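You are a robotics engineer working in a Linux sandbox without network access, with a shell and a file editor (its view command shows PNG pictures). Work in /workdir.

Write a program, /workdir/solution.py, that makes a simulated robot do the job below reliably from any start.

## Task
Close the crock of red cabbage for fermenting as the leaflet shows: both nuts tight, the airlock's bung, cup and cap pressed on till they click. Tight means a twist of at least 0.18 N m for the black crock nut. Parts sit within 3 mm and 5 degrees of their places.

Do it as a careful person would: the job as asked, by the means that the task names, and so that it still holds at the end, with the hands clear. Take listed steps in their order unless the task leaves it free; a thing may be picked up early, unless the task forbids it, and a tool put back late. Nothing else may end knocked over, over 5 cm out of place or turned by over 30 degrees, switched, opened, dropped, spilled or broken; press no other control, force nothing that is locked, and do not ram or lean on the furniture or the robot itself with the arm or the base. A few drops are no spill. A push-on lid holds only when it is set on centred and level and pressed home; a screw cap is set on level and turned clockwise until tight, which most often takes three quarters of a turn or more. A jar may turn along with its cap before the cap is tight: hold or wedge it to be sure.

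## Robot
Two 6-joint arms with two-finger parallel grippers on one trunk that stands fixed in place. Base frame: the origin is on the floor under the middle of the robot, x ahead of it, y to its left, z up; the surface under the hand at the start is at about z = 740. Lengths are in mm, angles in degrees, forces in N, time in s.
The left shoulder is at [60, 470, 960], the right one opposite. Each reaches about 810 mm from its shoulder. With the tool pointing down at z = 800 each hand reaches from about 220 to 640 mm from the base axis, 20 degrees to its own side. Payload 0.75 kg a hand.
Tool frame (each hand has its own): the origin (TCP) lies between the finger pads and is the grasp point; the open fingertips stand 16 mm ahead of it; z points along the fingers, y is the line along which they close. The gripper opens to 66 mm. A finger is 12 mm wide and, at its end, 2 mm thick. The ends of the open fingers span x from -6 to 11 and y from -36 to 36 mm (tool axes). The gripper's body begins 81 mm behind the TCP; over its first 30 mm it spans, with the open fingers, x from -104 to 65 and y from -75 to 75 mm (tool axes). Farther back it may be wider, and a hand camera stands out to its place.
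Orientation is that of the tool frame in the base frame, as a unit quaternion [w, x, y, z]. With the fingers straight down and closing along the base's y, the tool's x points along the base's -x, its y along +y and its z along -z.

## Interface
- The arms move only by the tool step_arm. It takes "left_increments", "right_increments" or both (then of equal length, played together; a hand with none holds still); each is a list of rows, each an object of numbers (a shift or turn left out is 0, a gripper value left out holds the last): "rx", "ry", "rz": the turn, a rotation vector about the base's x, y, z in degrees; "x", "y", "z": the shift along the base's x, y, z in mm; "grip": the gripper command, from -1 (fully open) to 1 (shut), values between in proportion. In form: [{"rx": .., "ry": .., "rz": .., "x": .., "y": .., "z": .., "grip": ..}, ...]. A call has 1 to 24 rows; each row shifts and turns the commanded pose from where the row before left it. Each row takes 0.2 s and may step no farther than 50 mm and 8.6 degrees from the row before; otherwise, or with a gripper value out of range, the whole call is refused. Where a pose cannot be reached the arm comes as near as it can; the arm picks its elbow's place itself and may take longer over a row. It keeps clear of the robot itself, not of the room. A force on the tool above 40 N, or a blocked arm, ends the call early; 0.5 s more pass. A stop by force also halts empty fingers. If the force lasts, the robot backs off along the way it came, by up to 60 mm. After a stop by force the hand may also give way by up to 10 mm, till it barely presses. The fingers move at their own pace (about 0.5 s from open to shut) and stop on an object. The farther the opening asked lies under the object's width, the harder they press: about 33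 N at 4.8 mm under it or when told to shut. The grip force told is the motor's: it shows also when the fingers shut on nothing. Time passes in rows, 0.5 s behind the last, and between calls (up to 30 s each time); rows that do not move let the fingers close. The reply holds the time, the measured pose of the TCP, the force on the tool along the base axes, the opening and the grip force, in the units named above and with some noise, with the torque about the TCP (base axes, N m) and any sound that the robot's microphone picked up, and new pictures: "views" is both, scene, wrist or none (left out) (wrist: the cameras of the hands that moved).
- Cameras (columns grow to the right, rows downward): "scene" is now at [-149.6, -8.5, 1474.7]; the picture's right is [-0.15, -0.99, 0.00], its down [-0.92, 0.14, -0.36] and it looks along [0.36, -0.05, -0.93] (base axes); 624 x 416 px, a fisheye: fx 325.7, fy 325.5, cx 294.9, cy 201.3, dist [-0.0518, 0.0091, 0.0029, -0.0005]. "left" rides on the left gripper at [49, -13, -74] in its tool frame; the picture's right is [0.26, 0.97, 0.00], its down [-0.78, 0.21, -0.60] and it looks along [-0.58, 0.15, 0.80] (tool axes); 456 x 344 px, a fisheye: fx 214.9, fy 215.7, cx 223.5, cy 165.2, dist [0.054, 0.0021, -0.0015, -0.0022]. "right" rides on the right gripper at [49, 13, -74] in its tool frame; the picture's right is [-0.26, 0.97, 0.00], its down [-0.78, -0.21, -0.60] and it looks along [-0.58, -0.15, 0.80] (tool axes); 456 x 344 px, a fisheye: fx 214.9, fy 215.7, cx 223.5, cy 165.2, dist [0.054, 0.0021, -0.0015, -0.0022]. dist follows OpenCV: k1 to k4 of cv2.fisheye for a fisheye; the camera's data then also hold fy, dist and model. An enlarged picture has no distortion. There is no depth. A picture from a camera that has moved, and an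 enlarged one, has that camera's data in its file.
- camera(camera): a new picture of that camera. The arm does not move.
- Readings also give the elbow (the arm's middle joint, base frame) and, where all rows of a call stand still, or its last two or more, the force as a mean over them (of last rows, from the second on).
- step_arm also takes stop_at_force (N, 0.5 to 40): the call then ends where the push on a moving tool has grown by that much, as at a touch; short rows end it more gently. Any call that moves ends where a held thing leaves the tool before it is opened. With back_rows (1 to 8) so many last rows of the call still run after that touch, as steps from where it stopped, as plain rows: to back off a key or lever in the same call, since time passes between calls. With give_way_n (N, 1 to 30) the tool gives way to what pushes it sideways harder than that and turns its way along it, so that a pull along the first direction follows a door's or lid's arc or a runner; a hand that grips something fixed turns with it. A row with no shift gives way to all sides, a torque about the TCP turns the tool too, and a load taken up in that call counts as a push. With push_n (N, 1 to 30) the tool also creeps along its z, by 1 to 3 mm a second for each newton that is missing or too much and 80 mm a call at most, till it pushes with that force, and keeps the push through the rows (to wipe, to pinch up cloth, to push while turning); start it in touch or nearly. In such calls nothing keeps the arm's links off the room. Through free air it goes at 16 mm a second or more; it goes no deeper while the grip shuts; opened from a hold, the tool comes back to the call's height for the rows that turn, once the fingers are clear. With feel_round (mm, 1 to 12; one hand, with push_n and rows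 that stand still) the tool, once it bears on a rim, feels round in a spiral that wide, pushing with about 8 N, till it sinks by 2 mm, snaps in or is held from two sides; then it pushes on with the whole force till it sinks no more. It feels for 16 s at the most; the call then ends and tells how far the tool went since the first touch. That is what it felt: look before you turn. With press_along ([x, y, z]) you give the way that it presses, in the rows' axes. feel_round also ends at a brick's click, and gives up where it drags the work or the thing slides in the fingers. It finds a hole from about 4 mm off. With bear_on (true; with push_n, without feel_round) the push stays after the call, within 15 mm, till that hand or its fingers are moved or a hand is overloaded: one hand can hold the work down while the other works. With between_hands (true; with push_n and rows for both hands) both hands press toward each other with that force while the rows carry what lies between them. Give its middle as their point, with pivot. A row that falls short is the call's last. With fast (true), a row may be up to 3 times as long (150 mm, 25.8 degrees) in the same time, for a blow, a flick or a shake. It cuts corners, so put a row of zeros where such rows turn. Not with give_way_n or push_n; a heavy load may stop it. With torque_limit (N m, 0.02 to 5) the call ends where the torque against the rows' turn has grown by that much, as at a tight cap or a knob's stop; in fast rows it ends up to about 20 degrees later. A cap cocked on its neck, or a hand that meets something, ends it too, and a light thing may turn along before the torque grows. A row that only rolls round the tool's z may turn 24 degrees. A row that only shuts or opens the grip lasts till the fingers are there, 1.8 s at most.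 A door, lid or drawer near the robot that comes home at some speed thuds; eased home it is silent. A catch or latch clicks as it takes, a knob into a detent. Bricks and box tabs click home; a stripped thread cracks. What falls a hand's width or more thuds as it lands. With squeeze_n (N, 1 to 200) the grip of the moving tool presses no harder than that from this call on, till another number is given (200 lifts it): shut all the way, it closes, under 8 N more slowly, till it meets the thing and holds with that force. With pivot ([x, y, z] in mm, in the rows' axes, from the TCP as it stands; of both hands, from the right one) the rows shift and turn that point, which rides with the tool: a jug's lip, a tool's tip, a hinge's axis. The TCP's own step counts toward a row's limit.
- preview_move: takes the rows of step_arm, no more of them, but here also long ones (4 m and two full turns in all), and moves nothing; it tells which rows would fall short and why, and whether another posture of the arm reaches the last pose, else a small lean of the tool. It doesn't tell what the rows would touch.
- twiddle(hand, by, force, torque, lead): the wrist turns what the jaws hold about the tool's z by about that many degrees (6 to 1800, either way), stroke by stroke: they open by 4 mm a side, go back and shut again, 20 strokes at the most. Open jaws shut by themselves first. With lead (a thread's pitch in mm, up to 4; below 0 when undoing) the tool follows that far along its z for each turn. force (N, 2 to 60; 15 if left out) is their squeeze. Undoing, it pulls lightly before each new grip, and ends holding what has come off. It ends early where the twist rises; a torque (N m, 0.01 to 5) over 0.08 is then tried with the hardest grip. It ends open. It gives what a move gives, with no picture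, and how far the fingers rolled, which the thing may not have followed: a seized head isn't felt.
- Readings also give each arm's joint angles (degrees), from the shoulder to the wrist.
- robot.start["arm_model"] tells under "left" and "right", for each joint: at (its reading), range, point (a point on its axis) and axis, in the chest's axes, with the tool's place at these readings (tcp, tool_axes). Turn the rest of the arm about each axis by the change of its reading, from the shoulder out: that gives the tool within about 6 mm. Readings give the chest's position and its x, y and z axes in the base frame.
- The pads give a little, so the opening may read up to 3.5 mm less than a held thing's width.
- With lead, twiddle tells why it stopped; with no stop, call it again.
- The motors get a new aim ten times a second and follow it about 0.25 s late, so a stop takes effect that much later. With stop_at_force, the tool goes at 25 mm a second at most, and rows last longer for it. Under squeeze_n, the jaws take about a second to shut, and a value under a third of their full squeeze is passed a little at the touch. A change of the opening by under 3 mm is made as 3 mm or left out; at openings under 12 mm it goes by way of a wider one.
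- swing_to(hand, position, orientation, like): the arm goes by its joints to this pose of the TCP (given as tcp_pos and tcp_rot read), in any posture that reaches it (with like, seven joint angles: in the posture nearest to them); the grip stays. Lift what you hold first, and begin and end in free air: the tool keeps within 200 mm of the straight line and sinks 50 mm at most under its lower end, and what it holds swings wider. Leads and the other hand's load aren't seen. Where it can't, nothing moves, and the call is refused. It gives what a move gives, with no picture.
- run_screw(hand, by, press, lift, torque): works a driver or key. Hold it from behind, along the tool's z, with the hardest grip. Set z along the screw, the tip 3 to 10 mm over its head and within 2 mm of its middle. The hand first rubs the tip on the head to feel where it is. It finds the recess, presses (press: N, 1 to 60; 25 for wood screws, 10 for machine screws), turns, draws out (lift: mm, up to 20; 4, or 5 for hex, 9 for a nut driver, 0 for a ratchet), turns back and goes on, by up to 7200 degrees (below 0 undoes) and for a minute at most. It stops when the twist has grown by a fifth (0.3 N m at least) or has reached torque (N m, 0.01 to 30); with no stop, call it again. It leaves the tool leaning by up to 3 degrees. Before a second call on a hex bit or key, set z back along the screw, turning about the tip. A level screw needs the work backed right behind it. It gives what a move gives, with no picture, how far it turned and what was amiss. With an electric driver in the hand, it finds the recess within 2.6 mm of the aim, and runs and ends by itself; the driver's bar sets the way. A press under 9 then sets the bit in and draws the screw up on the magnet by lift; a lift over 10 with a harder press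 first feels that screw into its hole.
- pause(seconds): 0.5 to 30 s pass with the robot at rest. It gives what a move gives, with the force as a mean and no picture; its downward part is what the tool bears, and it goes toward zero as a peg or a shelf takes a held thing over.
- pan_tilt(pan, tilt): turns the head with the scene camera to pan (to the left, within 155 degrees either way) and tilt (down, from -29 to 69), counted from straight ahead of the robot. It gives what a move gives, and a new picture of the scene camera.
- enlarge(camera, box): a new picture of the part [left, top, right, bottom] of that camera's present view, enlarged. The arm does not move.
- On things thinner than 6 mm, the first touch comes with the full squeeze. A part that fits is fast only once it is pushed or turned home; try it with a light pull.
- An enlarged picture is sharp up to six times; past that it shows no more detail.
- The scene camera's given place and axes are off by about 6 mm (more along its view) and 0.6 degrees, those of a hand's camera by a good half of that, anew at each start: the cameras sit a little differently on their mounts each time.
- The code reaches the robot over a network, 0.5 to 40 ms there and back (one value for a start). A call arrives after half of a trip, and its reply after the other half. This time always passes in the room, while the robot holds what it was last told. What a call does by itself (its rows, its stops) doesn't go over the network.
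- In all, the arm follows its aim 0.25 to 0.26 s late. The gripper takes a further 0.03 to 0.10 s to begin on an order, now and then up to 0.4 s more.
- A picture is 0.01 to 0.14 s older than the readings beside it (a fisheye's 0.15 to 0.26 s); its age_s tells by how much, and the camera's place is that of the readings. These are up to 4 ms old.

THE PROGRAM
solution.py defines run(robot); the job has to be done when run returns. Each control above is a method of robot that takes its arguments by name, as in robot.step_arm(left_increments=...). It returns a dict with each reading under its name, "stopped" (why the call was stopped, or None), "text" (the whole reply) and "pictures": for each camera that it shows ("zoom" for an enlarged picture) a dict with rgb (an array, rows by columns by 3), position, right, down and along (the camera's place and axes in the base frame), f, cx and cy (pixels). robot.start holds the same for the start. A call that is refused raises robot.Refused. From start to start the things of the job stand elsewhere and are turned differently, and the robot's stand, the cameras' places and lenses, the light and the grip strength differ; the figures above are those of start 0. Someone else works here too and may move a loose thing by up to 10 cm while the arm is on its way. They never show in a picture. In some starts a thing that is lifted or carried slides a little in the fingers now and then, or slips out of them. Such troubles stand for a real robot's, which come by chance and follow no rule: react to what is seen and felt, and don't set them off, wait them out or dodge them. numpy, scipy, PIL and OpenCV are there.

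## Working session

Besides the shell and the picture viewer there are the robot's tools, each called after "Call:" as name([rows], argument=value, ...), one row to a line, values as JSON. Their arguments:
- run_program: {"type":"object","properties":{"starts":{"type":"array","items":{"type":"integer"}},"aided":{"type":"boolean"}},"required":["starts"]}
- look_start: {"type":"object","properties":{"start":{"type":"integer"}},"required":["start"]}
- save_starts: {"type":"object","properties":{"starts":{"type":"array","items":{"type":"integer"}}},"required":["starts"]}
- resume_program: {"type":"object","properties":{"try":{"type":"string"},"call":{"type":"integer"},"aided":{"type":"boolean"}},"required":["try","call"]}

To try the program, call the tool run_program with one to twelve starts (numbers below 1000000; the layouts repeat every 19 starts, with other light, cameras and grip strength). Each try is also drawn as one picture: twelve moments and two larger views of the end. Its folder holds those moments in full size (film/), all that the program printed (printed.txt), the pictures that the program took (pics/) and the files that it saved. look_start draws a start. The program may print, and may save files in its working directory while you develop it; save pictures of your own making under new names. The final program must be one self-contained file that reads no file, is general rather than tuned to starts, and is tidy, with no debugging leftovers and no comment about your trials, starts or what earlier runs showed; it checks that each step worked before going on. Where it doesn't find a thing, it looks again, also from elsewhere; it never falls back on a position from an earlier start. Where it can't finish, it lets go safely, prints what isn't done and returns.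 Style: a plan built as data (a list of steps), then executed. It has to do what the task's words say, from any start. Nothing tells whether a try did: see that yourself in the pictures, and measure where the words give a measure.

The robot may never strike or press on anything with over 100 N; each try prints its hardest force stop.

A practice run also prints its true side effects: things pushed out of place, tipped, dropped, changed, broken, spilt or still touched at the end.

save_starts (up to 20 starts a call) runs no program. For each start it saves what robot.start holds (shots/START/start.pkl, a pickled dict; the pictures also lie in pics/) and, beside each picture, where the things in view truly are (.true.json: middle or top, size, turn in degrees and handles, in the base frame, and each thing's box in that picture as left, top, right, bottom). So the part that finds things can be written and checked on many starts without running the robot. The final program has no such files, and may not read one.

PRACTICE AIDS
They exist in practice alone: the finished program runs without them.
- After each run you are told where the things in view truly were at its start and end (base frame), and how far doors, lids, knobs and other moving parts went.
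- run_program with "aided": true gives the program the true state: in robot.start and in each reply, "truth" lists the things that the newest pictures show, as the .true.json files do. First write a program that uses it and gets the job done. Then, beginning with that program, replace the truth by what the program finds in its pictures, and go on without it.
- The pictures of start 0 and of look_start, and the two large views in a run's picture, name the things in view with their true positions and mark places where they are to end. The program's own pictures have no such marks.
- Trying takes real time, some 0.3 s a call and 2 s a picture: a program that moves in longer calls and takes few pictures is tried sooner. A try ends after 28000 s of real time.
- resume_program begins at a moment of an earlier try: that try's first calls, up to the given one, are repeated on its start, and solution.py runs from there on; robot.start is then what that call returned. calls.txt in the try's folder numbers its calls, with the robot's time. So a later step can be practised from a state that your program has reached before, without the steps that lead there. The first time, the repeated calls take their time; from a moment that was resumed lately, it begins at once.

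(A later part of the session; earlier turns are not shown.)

```bash
cd /workdir && cat parts/f_arm.py
```

```text
# ---------------------------------------------------------------- Keeping clear

class Hand:
    """The hand's bulk at an opening, with what it holds. All but the fingertips keep a wider berth."""

    def __init__(self, width, held=None):
        self.blocks = fingers(width) + HAND_BODY
        berth = [0, 2, 6] * 2 + [8] * len(HAND_BODY)
        if held is not None:
            low, high = held.cloud.min(0), held.cloud.max(0)
            self.blocks.append(Block(carry(held.local, list(product(*zip(low, high))))))
            berth.append(0)
        self.planes = np.concatenate([block.planes - [0, 0, 0, gap] for block, gap in zip(self.blocks, berth)])
        self.firsts = np.cumsum([0] + [len(block.planes) for block in self.blocks[:-1]])
        self.corners = np.concatenate([block.v for block in self.blocks])
        self.berth = np.repeat(berth, 8)

    def room(self, T, cloud):
        """The least gap to the table, the robot's deck and the points of the cloud."""
        corners = carry(T, self.corners)
        gap = (np.minimum(corners[:, 2] - TABLE, ROBOT_DECK.distance(corners) - 6) - self.berth).min()
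        X = carry(inv(T), cloud[((cloud > corners.min(0) - 40) & (cloud < corners.max(0) + 40)).all(1)])
        if len(X):
            gap = min(gap, np.maximum.reduceat(self.planes[:, :3] @ X.T + self.planes[:, 3:], self.firsts).min())
        return gap


def cloud_of(things):
    return np.concatenate([carry(thing.T, thing.cloud) for thing in things] + [np.zeros((0, 3))])


# ---------------------------------------------------------------- Moving an arm

class Arm:
    """Moves one hand to true poses. Its aim leads each joint by what that joint's friction swallows."""
    FRICTION = np.array([0.12, 1.05, 0.3, 0.12, 0.12, 0.12])
    SCATTER = np.array([0.04, 0.3, 0.5, 0.15, 0.3, 0.15])
    SOFTNESS = np.array([0.45, 0.32, 0.12, 2, 1, 5])
    CARE = np.array([1, 1, 0, 0.5, 0.5, 2])
    SLOTH = np.array([0.1, 1e4, 1e4, 0.1, 0.1, 0.1])
    REACH = 585

    def __init__(self, robot, sight, side):
        self.robot, self.sight, self.side, self.frame = robot, sight, side, sight.hands[side]
        self.aim, self.held = self.q, None
        self.reply, self.sounds = robot.start, []

    @property
    def q(self):
        return joints(self.side, self.frame.read)

    @property
    def T(self):
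        return self.frame.T

    @property
    def width(self):
        return self.sight.widths[self.side]

    def joints_for(self, T):
        return joints(self.side, self.frame.reading_for(T))

    @property
    def push(self):
        return self.reply[self.side + '_force'][2]

    def take(self, reply):
        for side, hand in self.sight.hands.items():
            hand.take_reading(tool_pose(reply, side))
            self.sight.widths[side] = reply[side + '_gripper_width']
        self.reply = reply
        self.sounds += [str(value) for key, value in reply.items() if 'sound' in key]
        return reply

    def send(self, rows, **options):
        for first in range(0, len(rows), 24):
            self.take(self.robot.step_arm(**{self.side + '_increments': rows[first:first + 24]}, **options))
            if self.reply['stopped']:
                break
        return self.reply['stopped']

    def aim_at(self, aims, stride=40, rest=1, **options):
        """Leads the command through these joint angles."""
        poses, rows = [forward(self.side, aim) for aim in [self.aim, *aims]], []
        for A, B in zip(poses, poses[1:]):
            d = difference(A, B)
            count = int(max(norm(d[:3]) / stride, norm(d[3:]) / 8)) + 1
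            rows += [dict(zip(('x', 'y', 'z', 'rx', 'ry', 'rz'), map(float, d / count)))] * count
        stopped = self.send(rows + [{'x': 0}] * rest, **options)
        self.aim = aims[-1]
        if stopped:
            self.aim = self.q
            raise Trouble('the %s arm was stopped: %s' % (self.side, stopped))

    def follow(self, path, rest=1):
        """Runs through these joint angles in free air."""
        aims, last = [], self.q
        lead = np.clip(self.aim - last, -self.FRICTION, self.FRICTION)
        for q in path:
            moves = np.abs(q - last) > self.SCATTER
            lead = np.where(moves, self.FRICTION * np.sign(q - last), lead)
            aims += [q + lead] if aims else [last + lead, q + lead]
            last = np.where(moves, q, last)
        self.aim_at(aims, rest=rest)
        self.aim = self.q + np.clip(self.aim - self.q, -self.FRICTION, self.FRICTION)

    def miss(self, T):
        """The shift and turn from the hand's pose to T, at the foot of what it holds."""
        foot = np.eye(4) if self.held is None else self.held.local
        return difference(self.T @ foot, T @ foot)

    def aside(self, T):
        return norm(self.miss(T)[[0, 1, 5]])

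    def mend(self, T):
        """Joint steps that bring the hand over T. Shoulder and elbow rest, as they would have to turn back."""
        J = rates(self.frame.chain(self.frame.read)[0], (self.held or self).T[:3, 3])
        weighed = J.T * self.CARE
        return np.linalg.solve(weighed @ J + np.diag(self.SLOTH), weighed @ self.miss(T))

    def steer(self, T, down=0., gain=0.6, rest=0):
        """Leads the command so far down, and by a share of what the hand lies aside of T."""
        self.aim_at([self.aim + gain * self.mend(T) + self.joints_for(shift(z=-down) @ self.T) - self.q], rest=rest)
        if VERBOSE > 1: print('  steer', self.robot.n, -self.miss(T), self.q[1:3], self.reply[self.side + '_force'])

    def line_up(self, T, tolerance):
        for _ in range(7):
            if self.aside(T) < tolerance:
                break
            self.steer(T)

    def lower(self, T, pace=3., force=7.):
        """Goes straight down to T; tells whether it bears on something before."""
        heights, pushes = [-self.miss(T)[2]], []
        for _ in range(int(max(heights[0], 0) / pace) + 12):
            if heights[-1] < 1:
                break
            self.steer(T, np.clip(0.7 * heights[-1], 1, pace))
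            heights.append(-self.miss(T)[2])
            pushes.append(self.push)
            if len(pushes) > 2 and np.mean(pushes[-2:]) > force and heights[-3] - heights[-1] < 0.6 * pace:
                return True
        return False

    def relax(self):
        self.aim_at([self.q])

    def torques(self, wrench):
        J = rates(links(self.side, self.q), self.frame.read[:3, 3])
        return (np.degrees(J[:3]) / 1000).T @ wrench[:3] + J[3:].T @ wrench[3:]

    def line(self, A, B, pace):
        d = difference(A, B)
        count = int(max(norm(d[:3]) / pace, norm(d[3:]) / 5)) + 1
        return [self.joints_for(between(A, B, (k + 1) / count)) for k in range(count)]

    def move(self, T, tolerance=3, pace=12):
        """Goes straight to T, and corrects until it is there."""
        for _ in range(6):
            self.follow(self.line(self.T, T, pace))
            miss = difference(self.T, T)
            if norm(miss[:3] * [1, 1, 0.6]) < tolerance and norm(miss[3:]) < tolerance:
                break
        return miss

    def sink(self, T):
        """Comes down to T in one go, which leaves the joints' slack taken up for going on down."""
        self.follow(self.line(self.T, T, 6))

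    def rise(self, height, tolerance=8):
        self.move(self.within_reach(shift(z=height) @ self.T), tolerance, 8)

    def within_reach(self, T):
        wrist = T[:3, 3] - 200 * T[:3, 2] - shoulder(self.side)
        excess = max(0, norm(wrist[:2]) - np.sqrt(max(self.REACH ** 2 - wrist[2] ** 2, 0)))
        return shift(*-excess * unit(wrist[:2])) @ T

    def travel(self, T, tolerance=6):
        """Goes up, across and down to T, as low as is clear of all things."""
        hand, cloud = Hand(self.width, self.held), cloud_of(self.sight.known(self.held))
        need = min(25, hand.room(self.T, cloud) + 4, hand.room(T, cloud) + 4)
        for height in range(760, 1200, 30):
            A, B = [self.within_reach(shift(z=max(0, height - P[2, 3])) @ P) for P in (self.T, T)]
            qa, qb = self.joints_for(A), self.joints_for(B)
            count = int(max(np.abs(qb - qa).max() / 4, norm(B[:3, 3] - A[:3, 3]) / 22)) + 1
            across = qa + (qb - qa) * (0.5 - 0.5 * np.cos(np.linspace(0, np.pi, count + 1)[1:, None]))
            if all(hand.room(self.frame.true(forward(self.side, q)), cloud) > max(need, 12) for q in across):
                break
        self.follow(self.line(self.T, A, 15) + list(across) + self.line(B, T, 15), rest=2)
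        miss = difference(self.T, T)
        if norm(miss[:3]) > tolerance:
            miss = self.move(T, tolerance)
        if norm(miss[:3]) > 20:
            raise Trouble('the %s hand falls short by %.0f mm' % (self.side, norm(miss[:3])))

    def hold(self, thing):
        self.held, self.frame.load = thing, thing.kind.mass if thing else 0
        self.frame.absorb(0)
        if thing:
            thing.attach(self.frame)

    def open(self, width):
        self.send([{'grip': float(np.clip(1 - width / 33, -1, 1))}, {'x': 0}])

    def shut(self, squeeze=200):
        self.send([{'grip': 1}] + [{'x': 0}] * 3, squeeze_n=squeeze)

    def park(self):
        T = shift(270, 490 * SIDES[self.side], 1070) @ pointing(0, 10)
        if norm(difference(self.T, T)[:3]) > 40:
            self.travel(T, 20)
```

```bash
cd /workdir && cat parts/h_work.py parts/z_run.py
```

```text
# ---------------------------------------------------------------- The job

# The thing goes onto another, to a seat in that one's frame. It begins to enter at `entry` above its seat,
# and the fingers take it down to `last` above it.
Step = namedtuple('Step', 'thing onto seat entry last finish')
PLAN = [
    Step('press', 'crock', shift(z=55), 52, 0, 'lay'),
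    Step('weight', 'press', shift(z=5.07), 37, 6, 'lay'),
    Step('gasket', 'crock', shift(z=100.7), 6, 5.5, 'lay'),
    Step('lid', 'crock', shift(z=109.3), 23.4, 0, 'lay'),
    Step('left nut', 'crock', shift(STUD, 0, 119.3), 13.4, 0, 'screw'),
    Step('right nut', 'crock', shift(-STUD, 0, 119.3), 13.4, 0, 'screw'),
    Step('bung', 'lid', shift(z=14.9), 13.1, 0, 'click'),
    Step('cup', 'bung', shift(z=8), 16, 0, 'click'),
    Step('float', 'cup', shift(z=19), 43, 15, 'lay'),
    Step('cap', 'cup', shift(z=54.4), 7.6, 0, 'click'),
]
ON_TABLE = (4, 4, 0.2, 0.1, 0.1, 3)
IN_HAND = (1.5, 1.5, 1.5, 3, 3, 3)


class Job:
    def __init__(self, robot):
        self.robot, self.sight = robot, Sight(robot)
        self.things = self.sight.things
        self.arms = {side: Arm(robot, self.sight, side) for side in SIDES}

    def begin(self):
        """Finds everything, and learns how the arms and cameras lie from their readings."""
        for arm in self.arms.values():
            arm.park()
        self.sight.cameras['scene'].local = camera_pose(self.robot.pan_tilt(pan=0, tilt=48)['pictures']['scene'])
        self.survey()
        for arm in self.arms.values():
            for width in (24, OPEN):
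                arm.open(width)
                self.sight.see_fingers(arm.side)
            self.calibrate(arm)

    def calibrate(self, arm):
        crock, sign = self.things['crock'], SIDES[arm.side]
        for back, aside, height, azimuth, lean in ((150, 150, 1010, -40, 15), (130, 60, 960, -75, 25),
                                                   (170, 40, 930, -10, 10), (60, 130, 940, -40, -10)):
            T = shift(crock.T[0, 3] - back, crock.T[1, 3] + sign * aside, height) @ pointing(sign * azimuth, lean)
            arm.travel(arm.within_reach(T), 20)
            pic = self.sight.picture(arm.side, carry(self.sight.cameras[arm.side].T, circle(8) + [0, 0, 0.9]), 0)
            for thing in sorted(self.sight.known(self.things['leaflet']), key=lambda thing: -thing.radius):
                self.sight.observe(pic, arm.side, thing)
        arm.park()

    def survey(self):
        """With the arms out of the way, checks where everything is, and looks for what isn't there."""
        for arm in self.arms.values():
            arm.park()
        pic, colours = self.sight.overview()
        for thing in self.things.values():
            if thing.parent is None and not (thing.known and self.sight.observe(pic, 'scene', thing).quality > GOOD_FIT):
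                if not (thing.known and self.sight.look('scene', thing, doubt=ON_TABLE)[0]):
                    self.sight.find(thing, pic, colours)
        crock = self.things['crock']
        if crock.known and crock.T[1, 0] < 0:
            crock.spin(180)

    def carry_out(self, step):
        for _ in range(4):
            try:
                return self.attempt(step)
            except Trouble as trouble:
                print('Trying again:', trouble)
                self.recover()
        raise Trouble('too many tries')

    def recover(self):
        for arm in self.arms.values():
            thing = arm.held
            if thing and arm.width > 0.5 * thing.kind.grip.width:
                raise RuntimeError('still held')
            if thing:
                arm.hold(None)
                thing.attach(None)
                thing.known = False
            arm.open(OPEN)

    def attempt(self, step):
        thing, onto = self.things[step.thing], self.things[step.onto]
        for _ in range(3):
            self.survey()
            if not (thing.known and onto.known):
                raise Trouble('the %s is not found' % (onto if thing.known else thing).name)
            goal = shift(z=step.last) @ onto.T @ step.seat
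            way = Chooser(self.sight, thing, goal, step.entry - step.last + 12).best()
            arm = self.arms[way.side]
            self.pick(arm, thing, way.grasp)
            if way.goal is goal:
                self.bring(arm, thing, onto, step)
                return getattr(self, step.finish)(arm, thing, onto, step)
            self.set_down(arm, thing, way.goal)

    def pick(self, arm, thing, grasp):
        grip, sight = thing.kind.grip, self.sight
        arm.open(opening(grip))
        arm.travel(arm.within_reach(shift(z=55) @ thing.T @ grasp))
        if not sight.look(arm.side, thing, doubt=ON_TABLE)[0]:
            raise Trouble('the %s is not where it was' % thing.name)
        arm.move(arm.within_reach(shift(z=50) @ thing.T @ grasp), 5)
        arm.sink(shift(z=24) @ thing.T @ grasp)
        sight.look(arm.side, thing, doubt=ON_TABLE)
        arm.line_up(thing.T @ grasp, 1.5)
        arm.lower(thing.T @ grasp, 6)
        sight.look(arm.side, thing, doubt=ON_TABLE)
        arm.line_up(thing.T @ grasp, 0.8)
        arm.shut(grip.squeeze)
        print('gripped', thing.name, arm.width, arm.reply[arm.side + '_grip_force'])
        if not grip.width - 6 < arm.width < grip.width + 2:
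            raise Trouble('the %s is not between the fingers' % thing.name)
        arm.hold(thing)
        thing.loosen(IN_HAND)
        arm.rise(45)
        sight.look(arm.side, thing, doubt=np.multiply(IN_HAND, 3))

    def best_turn(self, arm, thing, goal, lift):
        """Of the turns about its axis that leave the thing the same at its goal, the handiest."""
        turns = np.array([turn('z', yaw) for yaw in range(0, 360, thing.kind.period or 10)])
        poses = goal @ turns @ inv(thing.local)
        costs = room_costs(poses, posture_costs(arm.side, poses, lift), Hand(arm.width + 4),
                           cloud_of(self.sight.known(thing)))
        if not np.isfinite(costs.min()):
            costs = posture_costs(arm.side, poses, lift)
        return turns[costs.argmin()]

    def stack(self):
        return [thing for thing in self.sight.known() if thing.name == 'crock' or isinstance(thing.parent, Thing)]

    def bring(self, arm, thing, onto, step):
        """Takes the thing to just over where it enters, and lines it up there."""
        goal = shift(z=step.last) @ onto.T @ step.seat
        self.seat = step.seat @ self.best_turn(arm, thing, goal, step.entry - step.last + 12)
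        arm.travel(arm.within_reach(self.over(thing, onto, step.entry + 40)))
        self.check(arm, thing, onto)
        if arm.aside(self.over(thing, onto, 0)) > 4:
            arm.move(arm.within_reach(self.over(thing, onto, step.entry + 40)), 4)
        arm.sink(self.over(thing, onto, step.entry + 18))
        self.check(arm, thing, onto)
        arm.line_up(self.over(thing, onto, 0), 1.5)
        arm.lower(self.over(thing, onto, step.entry + 7))
        self.check(arm, thing, onto)
        arm.line_up(self.over(thing, onto, 0), 0.5)

    def over(self, thing, onto, height):
        """The hand's pose that holds the thing so high over its seat."""
        return onto.T @ shift(z=height) @ self.seat @ inv(thing.local)

    def offset(self, thing, onto):
        """Where the thing is from its seat."""
        return difference(onto.T @ self.seat, thing.T)

    def check(self, arm, thing, onto):
        for camera in (arm.side, 'scene'):
            self.sight.look(camera, thing, doubt=IN_HAND)
            self.sight.look(camera, onto)
        print('offset', self.offset(thing, onto))

    def lay(self, arm, thing, onto, step):
        if arm.lower(self.over(thing, onto, step.last or -6)):
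            arm.relax()
        self.check(arm, thing, onto)
        self.let_go(arm, thing, onto)

    def let_go(self, arm, thing, onto):
        arm.open(min(OPEN, thing.kind.grip.width + 6))
        arm.hold(None)
        thing.attach(onto)
        thing.loosen((1, 1, 5, 1, 1, 1))
        self.things['crock'].loosen((1.5, 1.5, 0, 0, 0, 1))
        arm.rise(25)
        self.sight.look(arm.side, thing, doubt=IN_HAND)
        arm.rise(40)
        self.sight.look(arm.side, thing, doubt=IN_HAND)
        print('laid', thing.name, difference(np.eye(4), thing.local))

    def set_down(self, arm, thing, goal):
        arm.travel(shift(z=20) @ goal @ inv(thing.local))
        arm.lower(shift(z=-8) @ goal @ inv(thing.local))
        arm.relax()
        self.let_go(arm, thing, None)


def run(robot):
    job = Job(robot)
    job.begin()
    for step in PLAN:
        job.carry_out(step)
```

```bash
cd /workdir && cat parts/c_vision.py parts/d_belief.py
```

```text
# ---------------------------------------------------------------- Fitting shapes to pictures

def features(rgb):
    total = rgb.sum(-1) + 30
    return np.stack([np.log(total), (rgb[..., 0] - rgb[..., 1]) / total, (rgb[..., 2] - rgb[..., 1]) / total], -1)


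def contrasts():
    """The weights for a change of features that tell each material from each other one behind it."""
    gap = features(COLOURS)[:, None] - features(COLOURS)
    weights = gap / np.square([0.3, 0.06, 0.06])
    weights /= (weights * gap).sum(-1, keepdims=True) + 1e-9
    weights[:, ANY], weights[ANY] = ON_GREEN, 0
    return weights


CONTRAST = contrasts()


def strength(change, contrast):
    """How much a change of features, from outside to inside, looks like the edge. With no contrast, any does."""
    signed = np.maximum((change * contrast[:, None]).sum(-1), 0)
    return np.where(contrast.any(1)[:, None], signed, norm(change * [0.9, 2.5, 2.5], axis=-1))


def camera_pose(data):
    axes = np.array([data['right'], data['down'], data['along']]).T
    return pose(Rotation.from_matrix(axes).as_matrix(), data['position'])


def fisheye_pixel(lens, X):
    off = np.arctan2(norm(X[:, :2], axis=1), X[:, 2])[:, None]
    bent = off * (1 + lens['dist'][0] * off ** 2 + lens['dist'][1] * off ** 4)
    return unit(X[:, :2]) * bent * lens['f'] + [lens['cx'], lens['cy']]


class Picture:
    """An enlarged picture; T is the camera's pose as the robot tells it."""

    def __init__(self, data):
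        self.rgb, self.T = np.asarray(data['rgb'], np.float32), camera_pose(data)
        self.f, self.c = data['f'], np.array([data['cx'], data['cy']]) - 0.5
        self.size, self.slopes = np.array(self.rgb.shape[1::-1]), {}

    def slope(self, blur):
        if blur not in self.slopes:
            F = cv2.GaussianBlur(features(cv2.GaussianBlur(self.rgb, (0, 0), 0.8)), (0, 0), blur)
            self.slopes[blur] = [2.5 * blur * np.gradient(F, axis=k) for k in (1, 0)]
        return self.slopes[blur]

    def pixel(self, X):
        return X[..., :2] / np.maximum(X[..., 2:], 1e-3) * self.f + self.c

    def shows(self, uv):
        return ((uv > 3) & (uv < self.size - 4)).all(-1)

    def sample(self, uv, image=None):
        uv = np.clip(uv, -9, 9999).astype(np.float32)
        return cv2.remap(self.rgb if image is None else image, uv[..., 0], uv[..., 1], cv2.INTER_LINEAR,
                         borderMode=cv2.BORDER_REPLICATE)


class Outline:
    """The edge points of a shape that a picture should show; `where` is the shape's pose in the camera."""

    def __init__(self, pic, shape, where, others):
        eye = inv(where)[:3, 3]
        step = np.clip(7 * norm(eye) / pic.f, 0.8, 12)
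        found = [e for body in shape if body.drawn for e in body.edges(eye, step)]
        X, T, N = [np.concatenate([e[i] for e in found] + [np.zeros((0, 3))]) for i in range(3)]
        look = np.concatenate([np.full(len(e[0]), e[3]) for e in found] + [np.zeros(0, int)])
        out = unit(np.cross(T, eye - X))
        out *= np.sign((out * N).sum(1, keepdims=True) + 1e-9)
        P = carry(where, X)
        keep = (P[:, 2] > 15) & pic.shows(pic.pixel(P))
        for body in shape:
            keep[keep] = ~body.hides((X + 0.12 * out)[keep], eye)
        for other, at in others:
            back = inv(at)
            for body in other:
                keep[keep] = ~body.hides(carry(back @ where, (X + 0.3 * out)[keep]), back[:3, 3])
        beyond = (X + 0.7 * out + 300 * unit(X + 0.7 * out - eye))[keep]
        behind = np.full(len(beyond), ANY)
        for other, at in [*others, (shape, where)]:
            back = inv(at)
            for body in other:
                behind[body.hides(carry(back @ where, beyond), back[:3, 3])] = body.look
        self.pic, self.X, self.uv, self.look = pic, X[keep], pic.pixel(P[keep]), look[keep]
        self.contrast = CONTRAST[self.look, behind]
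        self.worth = np.where(self.contrast.any(1), 1, 0.25)
        self.t = unit(pic.pixel(carry(where, (X + 0.05 * T)[keep])) - self.uv)
        self.n = self.t[:, ::-1] * [1, -1]
        self.n *= np.sign(((pic.pixel(carry(where, (X + 0.05 * out)[keep])) - self.uv) * self.n).sum(1, keepdims=True))

    def moved(self, where):
        """How far each point moves across its edge (pixels) when the shape stands at `where`."""
        return ((self.pic.pixel(carry(where, self.X)) - self.uv) * self.n).sum(1)

    def rates(self, where):
        return np.array([self.moved(where @ nudge(d)) - self.moved(where) for d in np.eye(6) * 0.01]).T / 0.01

    def score(self, where, nudges, blur):
        """For each of many nudges, how well the edge points would lie on edges."""
        k = np.linspace(0, len(self.X) - 1, min(110, len(self.X))).astype(int)
        R = where[:3, :3] @ Rotation.from_rotvec(nudges[:, 3:], degrees=True).as_matrix()
        uv = self.pic.pixel(self.X[k] @ R.swapaxes(1, 2) + carry(where, nudges[:, :3])[:, None]).swapaxes(0, 1)
        gx, gy = [self.pic.sample(uv, g) for g in self.pic.slope(blur)]
        power = strength(-gx * self.n[k, :1, None] - gy * self.n[k, 1:, None], self.contrast[k])
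        return np.average(np.where(self.pic.shows(uv), power / (power + 0.3), 0.15), 0, self.worth[k])

    def search(self, reach):
        """Finds, across each edge point, up to three likely edges within `reach` pixels."""
        s = np.arange(-reach - 3, reach + 4)
        line = self.uv[:, None] + s[:, None] * self.n[:, None]
        rgb = sum(self.pic.sample(line + k * self.t[:, None]) for k in (-2, -0.7, 0.7, 2)) / 4
        F = features(rgb)
        power = strength(F[:, :-4] + F[:, 1:-3] - F[:, 3:-1] - F[:, 4:], self.contrast) / 2
        sharp = norm(rgb[:, :-4] + 2 * rgb[:, 1:-3] - 2 * rgb[:, 3:-1] - rgb[:, 4:], axis=-1)
        sharp = np.where((self.look == STONE)[:, None], 400 * power, sharp)
        a, b, c = sharp[:, :-2], sharp[:, 1:-1], sharp[:, 2:]
        power = np.where((b > a) & (b >= c) & (b > 12), power[:, 1:-1], 0)
        best = np.argsort(-power, 1)[:, :3]
        rows = np.arange(len(best))[:, None]
        self.offset = (s[3:-3] + (a - c) / np.minimum(2 * (a - 2 * b + c), -1e-6))[rows, best]
        self.trust = np.clip((power[rows, best] - 0.04) / 0.2, 0, 1)

    def match(self, where, slack):
        """The misses (pixels) to the likeliest edges, and their weights."""
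        miss = self.offset - self.moved(where)[:, None]
        weight = self.trust / (1 + (miss / slack) ** 2) ** 2
        rows, best = np.arange(len(miss)), weight.argmax(1)
        return miss[rows, best], weight[rows, best]


Fit = namedtuple('Fit', 'quality nudge info outline')
NO_FIT = Fit(0., np.zeros(6), np.zeros((6, 6)), None)
FEWEST_POINTS = 14


def rough_fit(outline, where, S):
    """A random search, ever finer, for the nudge within the covariance S that puts the outline on edges."""
    A = outline.rates(where)
    spread = np.sqrt(((A @ S) * A).sum(1).max())
    size = np.ptp(outline.uv, axis=0).max()
    draw, root = np.random.default_rng(0), np.linalg.cholesky(S)
    seeds, scale, count = np.zeros((1, 6)), 1.3, int(np.clip(spread ** 2 * 8, 300, 3000))
    while spread * scale > 2:
        blur = float(np.clip(np.round(min(spread * scale / 3, size / 12)), 1.5, 7))
        tried = np.r_[seeds, np.repeat(seeds, count, 0) + draw.normal(size=(len(seeds) * count, 6)) * scale]
        score = outline.score(where, tried @ root.T, blur) - 0.002 * (tried ** 2).sum(1)
        seeds, scale, count = tried[np.argsort(-score)[:8]], scale * 0.4, 45
    return root @ seeds[0]


def fit_shape(pic, shape, where, S, others=()):
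    """Fits a shape whose pose in the camera is `where`, with covariance S. The quality runs from 0 to 1."""
    outline = Outline(pic, shape, where, others)
    if len(outline.X) < FEWEST_POINTS:
        return NO_FIT
    y, prior = rough_fit(outline, where, S), inv(S)
    for reach, slacks in ((9, (5, 3.5, 2.5)), (5, (2.5, 1.8, 1.5, 1.5))):
        outline = Outline(pic, shape, where @ nudge(y), others)
        if len(outline.X) < FEWEST_POINTS:
            return NO_FIT
        outline.search(reach)
        A = outline.rates(where @ nudge(y))
        for slack in slacks:
            miss, weight = outline.match(where @ nudge(y), slack)
            info = A.T @ (A * weight[:, None])
            y = y + np.linalg.solve(info + prior, A.T @ (weight * miss) - prior @ y)
    return Fit(weight @ outline.worth / (outline.worth.sum() + 3), y, info, outline)


# ---------------------------------------------------------------- What is believed, and how surely

class Belief:
    """The joint covariance of all frames' errors. Each frame takes up its own corrections."""

    def __init__(self):
        self.P, self.frames = np.zeros((0, 0)), []

    def enter(self, frame, sigma):
        frame.belief, frame.index = self, len(self.P) + np.arange(len(sigma))
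        self.P = np.pad(self.P, (0, len(sigma)))
        self.P[frame.index, frame.index] = np.square(sigma)
        self.frames.append(frame)

    def fade(self, index, kept, added):
        self.P[index] *= kept
        self.P[:, index] *= kept
        self.P[np.ix_(index, index)] += added

    def correct(self, H, S, y, info):
        """Takes in that H x, of covariance S, is best put at y, given news of the weight `info`."""
        cross = self.P @ H.T
        step = cross @ np.linalg.solve(S, y)
        self.P -= cross @ info @ np.linalg.solve(np.eye(6) + S @ info, cross.T)
        self.P = (self.P + self.P.T) / 2
        for frame in self.frames:
            frame.absorb(step[frame.index])


class Frame:
    """A pose on a parent frame, or in the room."""

    def __init__(self, belief, local, sigma, parent=None):
        self.local, self.parent = local, parent
        belief.enter(self, sigma)

    @property
    def T(self):
        return self.local if self.parent is None else self.parent.T @ self.local

    def absorb(self, step):
        self.local = self.local @ nudge(step)

    def jacobian(self):
        J = np.zeros((6, len(self.belief.P)))
        J[:, self.index] = np.eye(6)
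        return J if self.parent is None else J + passed_on(self.local) @ self.parent.jacobian()

    def seen_from(self, other):
        """This frame's pose in the other, and how that hangs on the errors."""
        if other is None:
            return self.T, self.jacobian()
        local = inv(other.T) @ self.T
        return local, self.jacobian() - passed_on(local) @ other.jacobian()

    def attach(self, parent):
        self.local, J = self.seen_from(parent)
        self.parent, P = parent, self.belief.P
        P[self.index] = J @ P
        P[:, self.index] = P @ J.T

    def spin(self, yaw):
        """Turns the frame about its own z axis, along with its errors."""
        self.local, P = self.local @ turn('z', yaw), self.belief.P
        P[self.index] = passed_on(turn('z', yaw)) @ P[self.index]
        P[:, self.index] = P[:, self.index] @ passed_on(turn('z', yaw)).T

    def doubt(self, sigma):
        """The covariance, in this frame's axes, of shifts and turns with these spreads about the base's axes."""
        R = np.kron(np.eye(2), self.T[:3, :3])
        return R.T @ np.diag(np.square(sigma)) @ R

    def loosen(self, sigma):
        self.belief.fade(self.index, 1, self.doubt(sigma))

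    def put(self, local, sigma, parent=None):
        self.local, self.parent = local, parent
        self.belief.fade(self.index, 0, self.doubt(sigma))


class HandFrame:
    """Where a hand truly is, given its readings."""
    SPREAD = np.r_[1, 1, 1, 3, 3, 4,                # the joints' offsets
                   0, 0.2, 0.3, 1, 1, 0,            # their sag, for each N m
                   [0.004] * 6,                     # the scale of their readings
                   1.5, 1.5, 1.5, 0.2, 0.2, 0.2,    # the place of the shoulder
                   0.8, 0.8, 0.8, 0.2, 0.2, 0.2]    # a rest that changes along the way
    MIDDLE = np.array([0, 30, 70, 0, 60, 0])

    def __init__(self, belief, side, read):
        self.side, self.read, self.load, self.errors = side, read, 0., np.zeros(30)
        belief.enter(self, self.SPREAD)
        self.absorb(0)

    def chain(self, read):
        q = joints(self.side, read)
        terms = np.array([np.ones(6), weight_torques(links(self.side, q), self.load), q - self.MIDDLE])
        at = shift(*shoulder(self.side))
        base = at @ nudge(self.errors[18:24]) @ inv(at)
        return [base @ T for T in links(self.side, q + (terms * self.errors[:18].reshape(3, 6)).sum(0))], terms

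    def true(self, read):
        return self.chain(read)[0][-1] @ FLANGE @ nudge(self.errors[24:])

    def reading_for(self, T):
        read = T @ inv(self.T) @ self.read
        for _ in range(3):
            read = read @ inv(self.true(read)) @ T
        return read

    def absorb(self, step):
        self.errors = self.errors + step
        self.T = self.true(self.read)

    def take_reading(self, read):
        d = difference(self.read, read)
        kept = np.exp(-(norm(d[:3]) + 3 * norm(d[3:])) / 200)
        self.belief.fade(self.index[24:], kept, np.diag((1 - kept ** 2) * self.SPREAD[24:] ** 2))
        self.read = read
        self.absorb(np.r_[np.zeros(24), (kept - 1) * self.errors[24:]])

    def jacobian(self):
        frames, terms = self.chain(self.read)
        by_joint = np.kron(np.eye(2), self.T[:3, :3].T) @ rates(frames, self.T[:3, 3])
        J = np.zeros((6, len(self.belief.P)))
        J[:, self.index] = np.hstack([by_joint * t for t in terms]
                                     + [passed_on(shift(*-shoulder(self.side)) @ self.T), np.eye(6)])
        return J


class Thing(Frame):
    def __init__(self, belief, name, kind):
        super().__init__(belief, np.eye(4), np.zeros(6))
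        self.name, self.kind, self.known = name, kind, False
        step = np.clip(max(np.abs(body.v).max() for body in kind.shape) / 16, 4, 20)
        self.cloud = np.concatenate([body.points(step) for body in kind.shape if body.solid])
        self.middle = np.array([0, 0, self.cloud[:, 2].max() / 2])
        self.radius = norm(self.cloud - self.middle, axis=1).max()
        self.lying = next((tilt for tilt in kind.rests if tilt % 180), 0)

    @property
    def centre(self):
        return carry(self.T, self.middle)

    @property
    def tilt(self):
        return angle(self.T[:3, 2], (0, 0, 1))

    def resting(self, xy, tilt=0, yaw=0):
        """Its pose on the table, with its middle over xy."""
        T = turn('z', yaw) @ turn('y', tilt) @ shift(*-self.middle)
        low = min(carry(T, self.cloud)[:, 2].min(), carry(T, [0, 0, 0])[2])
        return shift(*xy[:2], TABLE - low) @ T
```

```bash
cd /workdir && cat parts/e_sight.py parts/g_choose.py
```

```text
# ---------------------------------------------------------------- Looking

GOOD_FIT = 0.42
COLOUR_SPREAD = np.array([0.35, 0.12, 0.11])


class Sight:
    """Keeps the belief up to date from the three cameras."""

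    def __init__(self, robot):
        self.robot, self.belief, self.lenses = robot, Belief(), robot.start['pictures']
        self.hands, self.cameras, self.mounts, self.widths = {}, {}, {}, {}
        for side in SIDES:
            self.hands[side] = hand = HandFrame(self.belief, side, tool_pose(robot.start, side))
            self.mounts[side] = inv(hand.read) @ camera_pose(self.lenses[side])
            self.cameras[side] = Frame(self.belief, self.mounts[side], (2.5, 2.5, 4.5, 0.3, 0.3, 0.3), hand)
            self.widths[side] = robot.start[side + '_gripper_width']
        self.cameras['scene'] = Frame(self.belief, camera_pose(self.lenses['scene']), (4, 4, 8, 0.5, 0.5, 0.5))
        self.things = {name: Thing(self.belief, name, kind) for label, kind in KINDS.items()
                       for name in (('left nut', 'right nut') if label == 'nut' else (label,))}
        self.table = None

    def known(self, *but):
        return [thing for thing in self.things.values() if thing.known and thing not in but]

    def picture(self, camera, X, margin=6):
        """An enlarged picture round the points X, or None if they are out of view."""
        lens, X = self.lenses[camera], carry(inv(self.cameras[camera].T), X)
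        size = np.array(np.shape(lens['rgb'])[1::-1])
        X = X[X[:, 2] > 0.5 * norm(X, axis=1)]
        if not len(X):
            return None
        uv = fisheye_pixel(lens, X)
        half = np.maximum(np.ptp(uv, axis=0) / 2 + margin, max(size[0] / 11, 42 * lens['f'] / norm(X.mean(0))))
        middle = (uv.min(0) + uv.max(0)) / 2
        low, high = np.maximum(middle - half, 0), np.minimum(middle + half, size)
        if (high - low).min() < 30:
            return None
        pic = Picture(self.robot.enlarge(camera=camera, box=[int(v) for v in (*low, *high)])['pictures']['zoom'])
        if camera in SIDES:
            self.hands[camera].take_reading(pic.T @ inv(self.mounts[camera]))
        return pic

    def in_the_way(self, camera, thing, T):
        """The shapes, with their poses in the camera, that lie before or behind the thing at T, farthest first."""
        back = inv(self.cameras[camera].T)
        bodies = [(other.kind.shape, back @ other.T, other.middle, other.radius) for other in self.known(thing)]
        for side, hand in self.hands.items():
            bodies.append((fingers(self.widths[side] - 0.5), back @ hand.T, (0, 0, -35), 90))
            if side != camera:
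                bodies.append((HAND_BODY, back @ hand.T, (0, 0, -130), 130))
                bodies.append(([FOREARM], back @ hand.chain(hand.read)[0][2], (150, 0, 0), 160))
        at = carry(back @ T, thing.middle)

        def width(X, radius):
            return np.degrees(np.arcsin(radius / norm(X))) if norm(X) > radius else 180
        bodies.sort(key=lambda body: -norm(carry(body[1], body[2])))
        return [(shape, where) for shape, where, middle, radius in bodies for X in [carry(where, middle)]
                if angle(X, at) < width(X, radius) + width(at, thing.radius + 15)]

    def blur_of(self, where, size):
        """The covariance of what one picture gets wrong about a shape, however many edge points it has."""
        eye = inv(where)[:3, 3]
        S = np.diag([0.1 ** 2 + (norm(eye) / 3000) ** 2] * 3 + [0.1 ** 2 + (8 / size) ** 2] * 3)
        S[:3, :3] += np.outer(eye, eye) * (0.002 + 0.1 / size) ** 2
        return S

    def observe(self, pic, camera, thing, doubt=None):
        """Fits the thing in the picture, and believes a good fit. With a doubt, it may have moved by that much."""
        where, H = thing.seen_from(self.cameras[camera])
        S = H @ self.belief.P @ H.T + self.blur_of(where, thing.radius)
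        others = self.in_the_way(camera, thing, thing.T)
        fit = fit_shape(pic, thing.kind.shape, where, S, others)
        if doubt is not None and fit.quality < 0.8:
            wider = fit_shape(pic, thing.kind.shape, where, S + thing.doubt(doubt), others)
            if wider.quality > max(1.2 * fit.quality + 0.04, GOOD_FIT):
                fit, S = wider, S + thing.doubt(doubt)
                thing.loosen(doubt)
        if fit.quality > GOOD_FIT:
            self.belief.correct(H, S, fit.nudge, fit.info)
        return fit

    def look(self, camera, *things, doubt=None, margin=6):
        """One picture of these things; tells of each whether it is where it is believed."""
        X = np.concatenate([carry(thing.T, thing.cloud[::5]) for thing in things])
        pic = self.picture(camera, X, margin)
        return [pic is not None and self.observe(pic, camera, thing, doubt).quality > GOOD_FIT for thing in things]

    def see_fingers(self, side):
        """Learns from the fingertips how the hand's camera sits on its mount."""
        camera, width = self.cameras[side], self.widths[side]
        tips = carry(self.hands[side].T, list(product((-12, 18), (-width / 2 - 14, width / 2 + 14), (-8, 16))))
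        pic, where = self.picture(side, tips), inv(camera.local)
        H = np.zeros((6, len(self.belief.P)))
        H[:, camera.index] = -passed_on(where)
        S = H @ self.belief.P @ H.T + np.diag([0.15] * 6) ** 2
        fit = fit_shape(pic, fingers(width), where, S)
        if fit.quality > GOOD_FIT:
            self.belief.correct(H, S, fit.nudge, fit.info)
        return fit.quality > GOOD_FIT

    def overview(self):
        """A picture of all that the arms reach, and its colours against the table's. It also finds the table."""
        pic = self.picture('scene', list(product((230, 800), (-560, 560), (TABLE,))))
        rgb = cv2.GaussianBlur(pic.rgb, (0, 0), 1)
        green = cv2.morphologyEx(np.uint8(rgb[..., 1] > 1.04 * rgb[..., ::2].max(-1) + 2), cv2.MORPH_OPEN,
                                 np.ones((5, 5)))
        count, labels, stats, _ = cv2.connectedComponentsWithStats(green)
        if count < 2:
            raise Trouble('the table is not in view')
        top = labels == 1 + stats[1:, cv2.CC_STAT_AREA].argmax()
        if self.table is None:
            corners = self.on_plane(pic, cv2.convexHull(np.argwhere(top)[:, ::-1].astype(np.int32))[:, 0], TABLE)
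            self.table = cv2.boxPoints(cv2.minAreaRect(corners[:, :2].astype(np.float32)))
        log = np.log(rgb + 12)
        log -= np.median(log[top], 0)
        return pic, np.stack([log.mean(-1), log[..., 0] - log[..., 1], log[..., 2] - log[..., 1]], -1)

    def on_plane(self, pic, uv, z):
        T = self.cameras['scene'].T
        rays = np.c_[(uv - pic.c) / pic.f, np.ones(len(uv))] @ T[:3, :3].T
        return T[:3, 3] + rays * (z - T[2, 3]) / rays[:, 2:]

    def inside_table(self, xy):
        """How far a point lies inside the table's edge."""
        return cv2.pointPolygonTest(self.table, (float(xy[0]), float(xy[1])), True)

    def spots(self, pic, colours, thing):
        """Up to three places where the overview shows a patch of the thing's colour and size."""
        colour, inner, outer, height = thing.kind.mark
        cell = max(2.5, outer / 16)
        grid = np.stack(np.meshgrid(np.arange(150, 950, cell), np.arange(-750, 750, cell), [TABLE + height]), -1)[:, :, 0]
        alike = np.exp(-0.5 * (((colours - colour) / COLOUR_SPREAD) ** 2).sum(-1)).astype(np.float32)
        camera = self.cameras['scene'].T
        plan = pic.sample(pic.pixel(carry(inv(camera), grid)), alike)
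        half = int((1.6 * outer + 4) / cell)
        r = np.hypot(*np.mgrid[-half:half + 1, -half:half + 1]) * cell
        patch = (r >= inner) & (r <= outer)
        round_it = ((r > 1.2 * outer + 2) & (r < 1.6 * outer + 4)) | (r < inner - 18)
        score = cv2.filter2D(plan, -1, patch / patch.sum() - 0.8 * round_it / round_it.sum())
        peaks = (score == cv2.dilate(score, np.ones((half, half)))) & (score > 0.1)
        twins = [other for other in self.known(thing) if norm((np.array(other.kind.mark[0]) - colour) / COLOUR_SPREAD) < 2]
        found = []
        for value, X in sorted(zip(score[peaks], grid[peaks]), key=lambda peak: -peak[0]):
            behind = self.on_plane(pic, pic.pixel(carry(inv(camera), [X])), TABLE + 1)
            taken = any(body.hides(carry(inv(other.T), behind), carry(inv(other.T), camera[:3, 3]))[0]
                        for other in twins for body in other.kind.shape if body.drawn)
            if self.inside_table(X) > -20 and not taken and not any(norm(other.centre - X) < 16 for other in twins):
                found.append((value, X))
        return [(value, X) for value, X in found[:3] if value > 0.55 * found[0][0]]

    def find(self, thing, pic, colours):
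        """Looks for the thing all over the table, in every way that it may lie."""
        kind, camera, tried = thing.kind, self.cameras['scene'], []
        thing.known = False
        for value, X in self.spots(pic, colours, thing):
            zoom = self.picture('scene', np.r_[circle(8), [[0, 0, 0.7], [0, 0, -0.7]]] * (thing.radius + 12) + X)
            for tilt in kind.rests if zoom else ():
                lying = 0 < tilt < 180
                for yaw in range(0, 360 if lying else kind.period or 1, 30 if kind.period != 360 else 90):
                    T, leans = thing.resting(X, tilt, yaw), thing.name == 'cup'
                    sigma = np.r_[[4 + thing.radius / 10] * 2, 3 if leans else 0.2, [6 if leans else 0.2] * 2,
                                  14 if lying or kind.period else 0.1]
                    thing.put(T, sigma)
                    where, H = thing.seen_from(camera)
                    S = H @ self.belief.P @ H.T + self.blur_of(where, thing.radius)
                    fit = fit_shape(zoom, kind.shape, where, S, self.in_the_way('scene', thing, T))
                    tried.append((fit.quality + 0.3 * value - 0.03 * (tilt > 0), T, sigma, H, S, fit, zoom))
        if tried:
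            _, T, sigma, H, S, fit, zoom = max(tried, key=lambda entry: entry[0])
            if fit.quality > GOOD_FIT:
                thing.put(T, sigma)
                self.belief.correct(H, S, fit.nudge, fit.info)
                thing.known = True
        return thing.known


def tool_pose(reply, side):
    return pose(Rotation.from_quat(np.roll(reply[side + '_tcp_rot'], -1)).as_matrix(), reply[side + '_tcp_pos'])


# ---------------------------------------------------------------- Choosing arm and grasp

LEANS = np.arange(-75, 76, 7.5)
YAWS = np.arange(0, 360, 15)
OPEN = 66
Way = namedtuple('Way', 'cost side grasp goal')


def grasps(grip):
    """The hand's poses on a thing, by hold, lean and yaw."""
    pad = shift(-2.8, 0, grip.depth - 16)
    holds = [[shift(0, side * grip.offset, height) @ pointing(0, lean) @ pad for lean in LEANS]
             for height in grip.heights for side in ((1, -1) if grip.offset else (0,))]
    return np.array([turn('z', yaw) for yaw in YAWS]) @ np.array(holds)[:, :, None]


def posture_costs(side, poses, lift):
    """How awkward it is to come down on each of these poses from `lift` above. A stretched arm is unsteady."""
    flat = poses.reshape(-1, 4, 4)
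    low, high = joints(side, flat), joints(side, shift(z=lift) @ flat)
    costs = strain(low) + 0.5 * strain(high) + (low[:, 3] / 120) ** 2 + (low[:, 5] / 200) ** 2
    costs += (np.maximum(70 - low[:, 2], 0) / 17) ** 2
    return costs.reshape(poses.shape[:-2])


def room_costs(poses, costs, hand, cloud):
    """Adds how tight it is for the hand at each pose."""
    costs = costs.copy()
    for k in map(tuple, np.argwhere(np.isfinite(costs))):
        gap = hand.room(poses[k], cloud)
        if gap > 0.3:
            gap = min(gap, hand.room(shift(z=35) @ poses[k], cloud))
        costs[k] += 4 / (gap + 0.5) if gap > 0.3 else np.inf
    return costs


def opening(grip):
    return min(OPEN, grip.width + 14)


class Chooser:
    """Finds the hand and grasp that take a thing to its goal, if need be by way of a stop on the table."""

    def __init__(self, sight, thing, goal, lift):
        self.sight, self.thing, self.goal, self.grip = sight, thing, goal, thing.kind.grip
        self.grasps, self.cloud = grasps(self.grip), cloud_of(sight.known(thing))
        self.level = np.eye(4) if thing.kind.period else turn('z', heading(thing.T[2, :2]))
        self.picks = self.costs(thing.T @ self.level, 50, opening(self.grip))
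        self.puts = self.costs(goal, lift, self.grip.width + 5)
        for costs in self.puts.values():
            costs += (LEANS[:, None] / 40) ** 2

    def costs(self, T, lift, width=None):
        """For each hand, what each grasp costs on the thing at T. Without a width, room is not minded."""
        poses, found = T @ self.grasps, {}
        for side in SIDES:
            costs = posture_costs(side, poses, lift) + 6 * poses[..., 2, 1] ** 2
            if width:
                cloud = np.r_[self.cloud, carry(T, self.thing.cloud)]
                costs = room_costs(poses, costs, Hand(width), cloud)
            found[side] = costs
        return found

    def hop(self, picks, puts, goal):
        """The best way from a pick to a put with one hold."""
        ways = []
        for side in SIDES:
            put = puts[side]
            if self.thing.kind.period:
                total = picks[side] + np.minimum(put, np.roll(put, len(YAWS) // 2, -1))
            else:
                total = picks[side] + put.min(-1, keepdims=True)
            best = np.unravel_index(total.argmin(), total.shape)
            ways.append(Way(total[best], side, self.level @ self.grasps[best], goal))
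        return min(ways, key=lambda way: way.cost)

    def stops(self):
        """Free places on the table, with each way that the thing may be turned there."""
        thing, lying = self.thing, self.thing.tilt > 45
        yaws = range(0, 360, 45) if lying else range(0, thing.kind.period or 1, 30)
        reach = norm((thing.cloud - thing.middle)[:, :3 if lying else 2], axis=1).max()
        for xy in product(range(320, 680, 50), range(-325, 326, 50)):
            if self.sight.inside_table(xy) > 0.7 * reach + 20 and norm(self.cloud[:, :2] - xy, axis=1).min() > reach + 18:
                yield from (thing.resting(xy, thing.lying if lying else 0, yaw) for yaw in yaws)

    def by_stop(self, T, width=None):
        there = self.costs(T, 50, width)
        first = self.hop(self.picks, there, T)
        return first._replace(cost=first.cost + self.hop(there, self.puts, self.goal).cost)

    def best(self):
        way = self.hop(self.picks, self.puts, self.goal)
        if way.cost > 6.5:
            likely = sorted(map(self.by_stop, self.stops()), key=lambda stop: stop.cost)[:24:3]
            way = min([way] + [self.by_stop(stop.goal, opening(self.grip)) for stop in likely], key=lambda w: w.cost)
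        if not np.isfinite(way.cost):
            raise Trouble('no grasp reaches the ' + self.thing.name)
        return way
```

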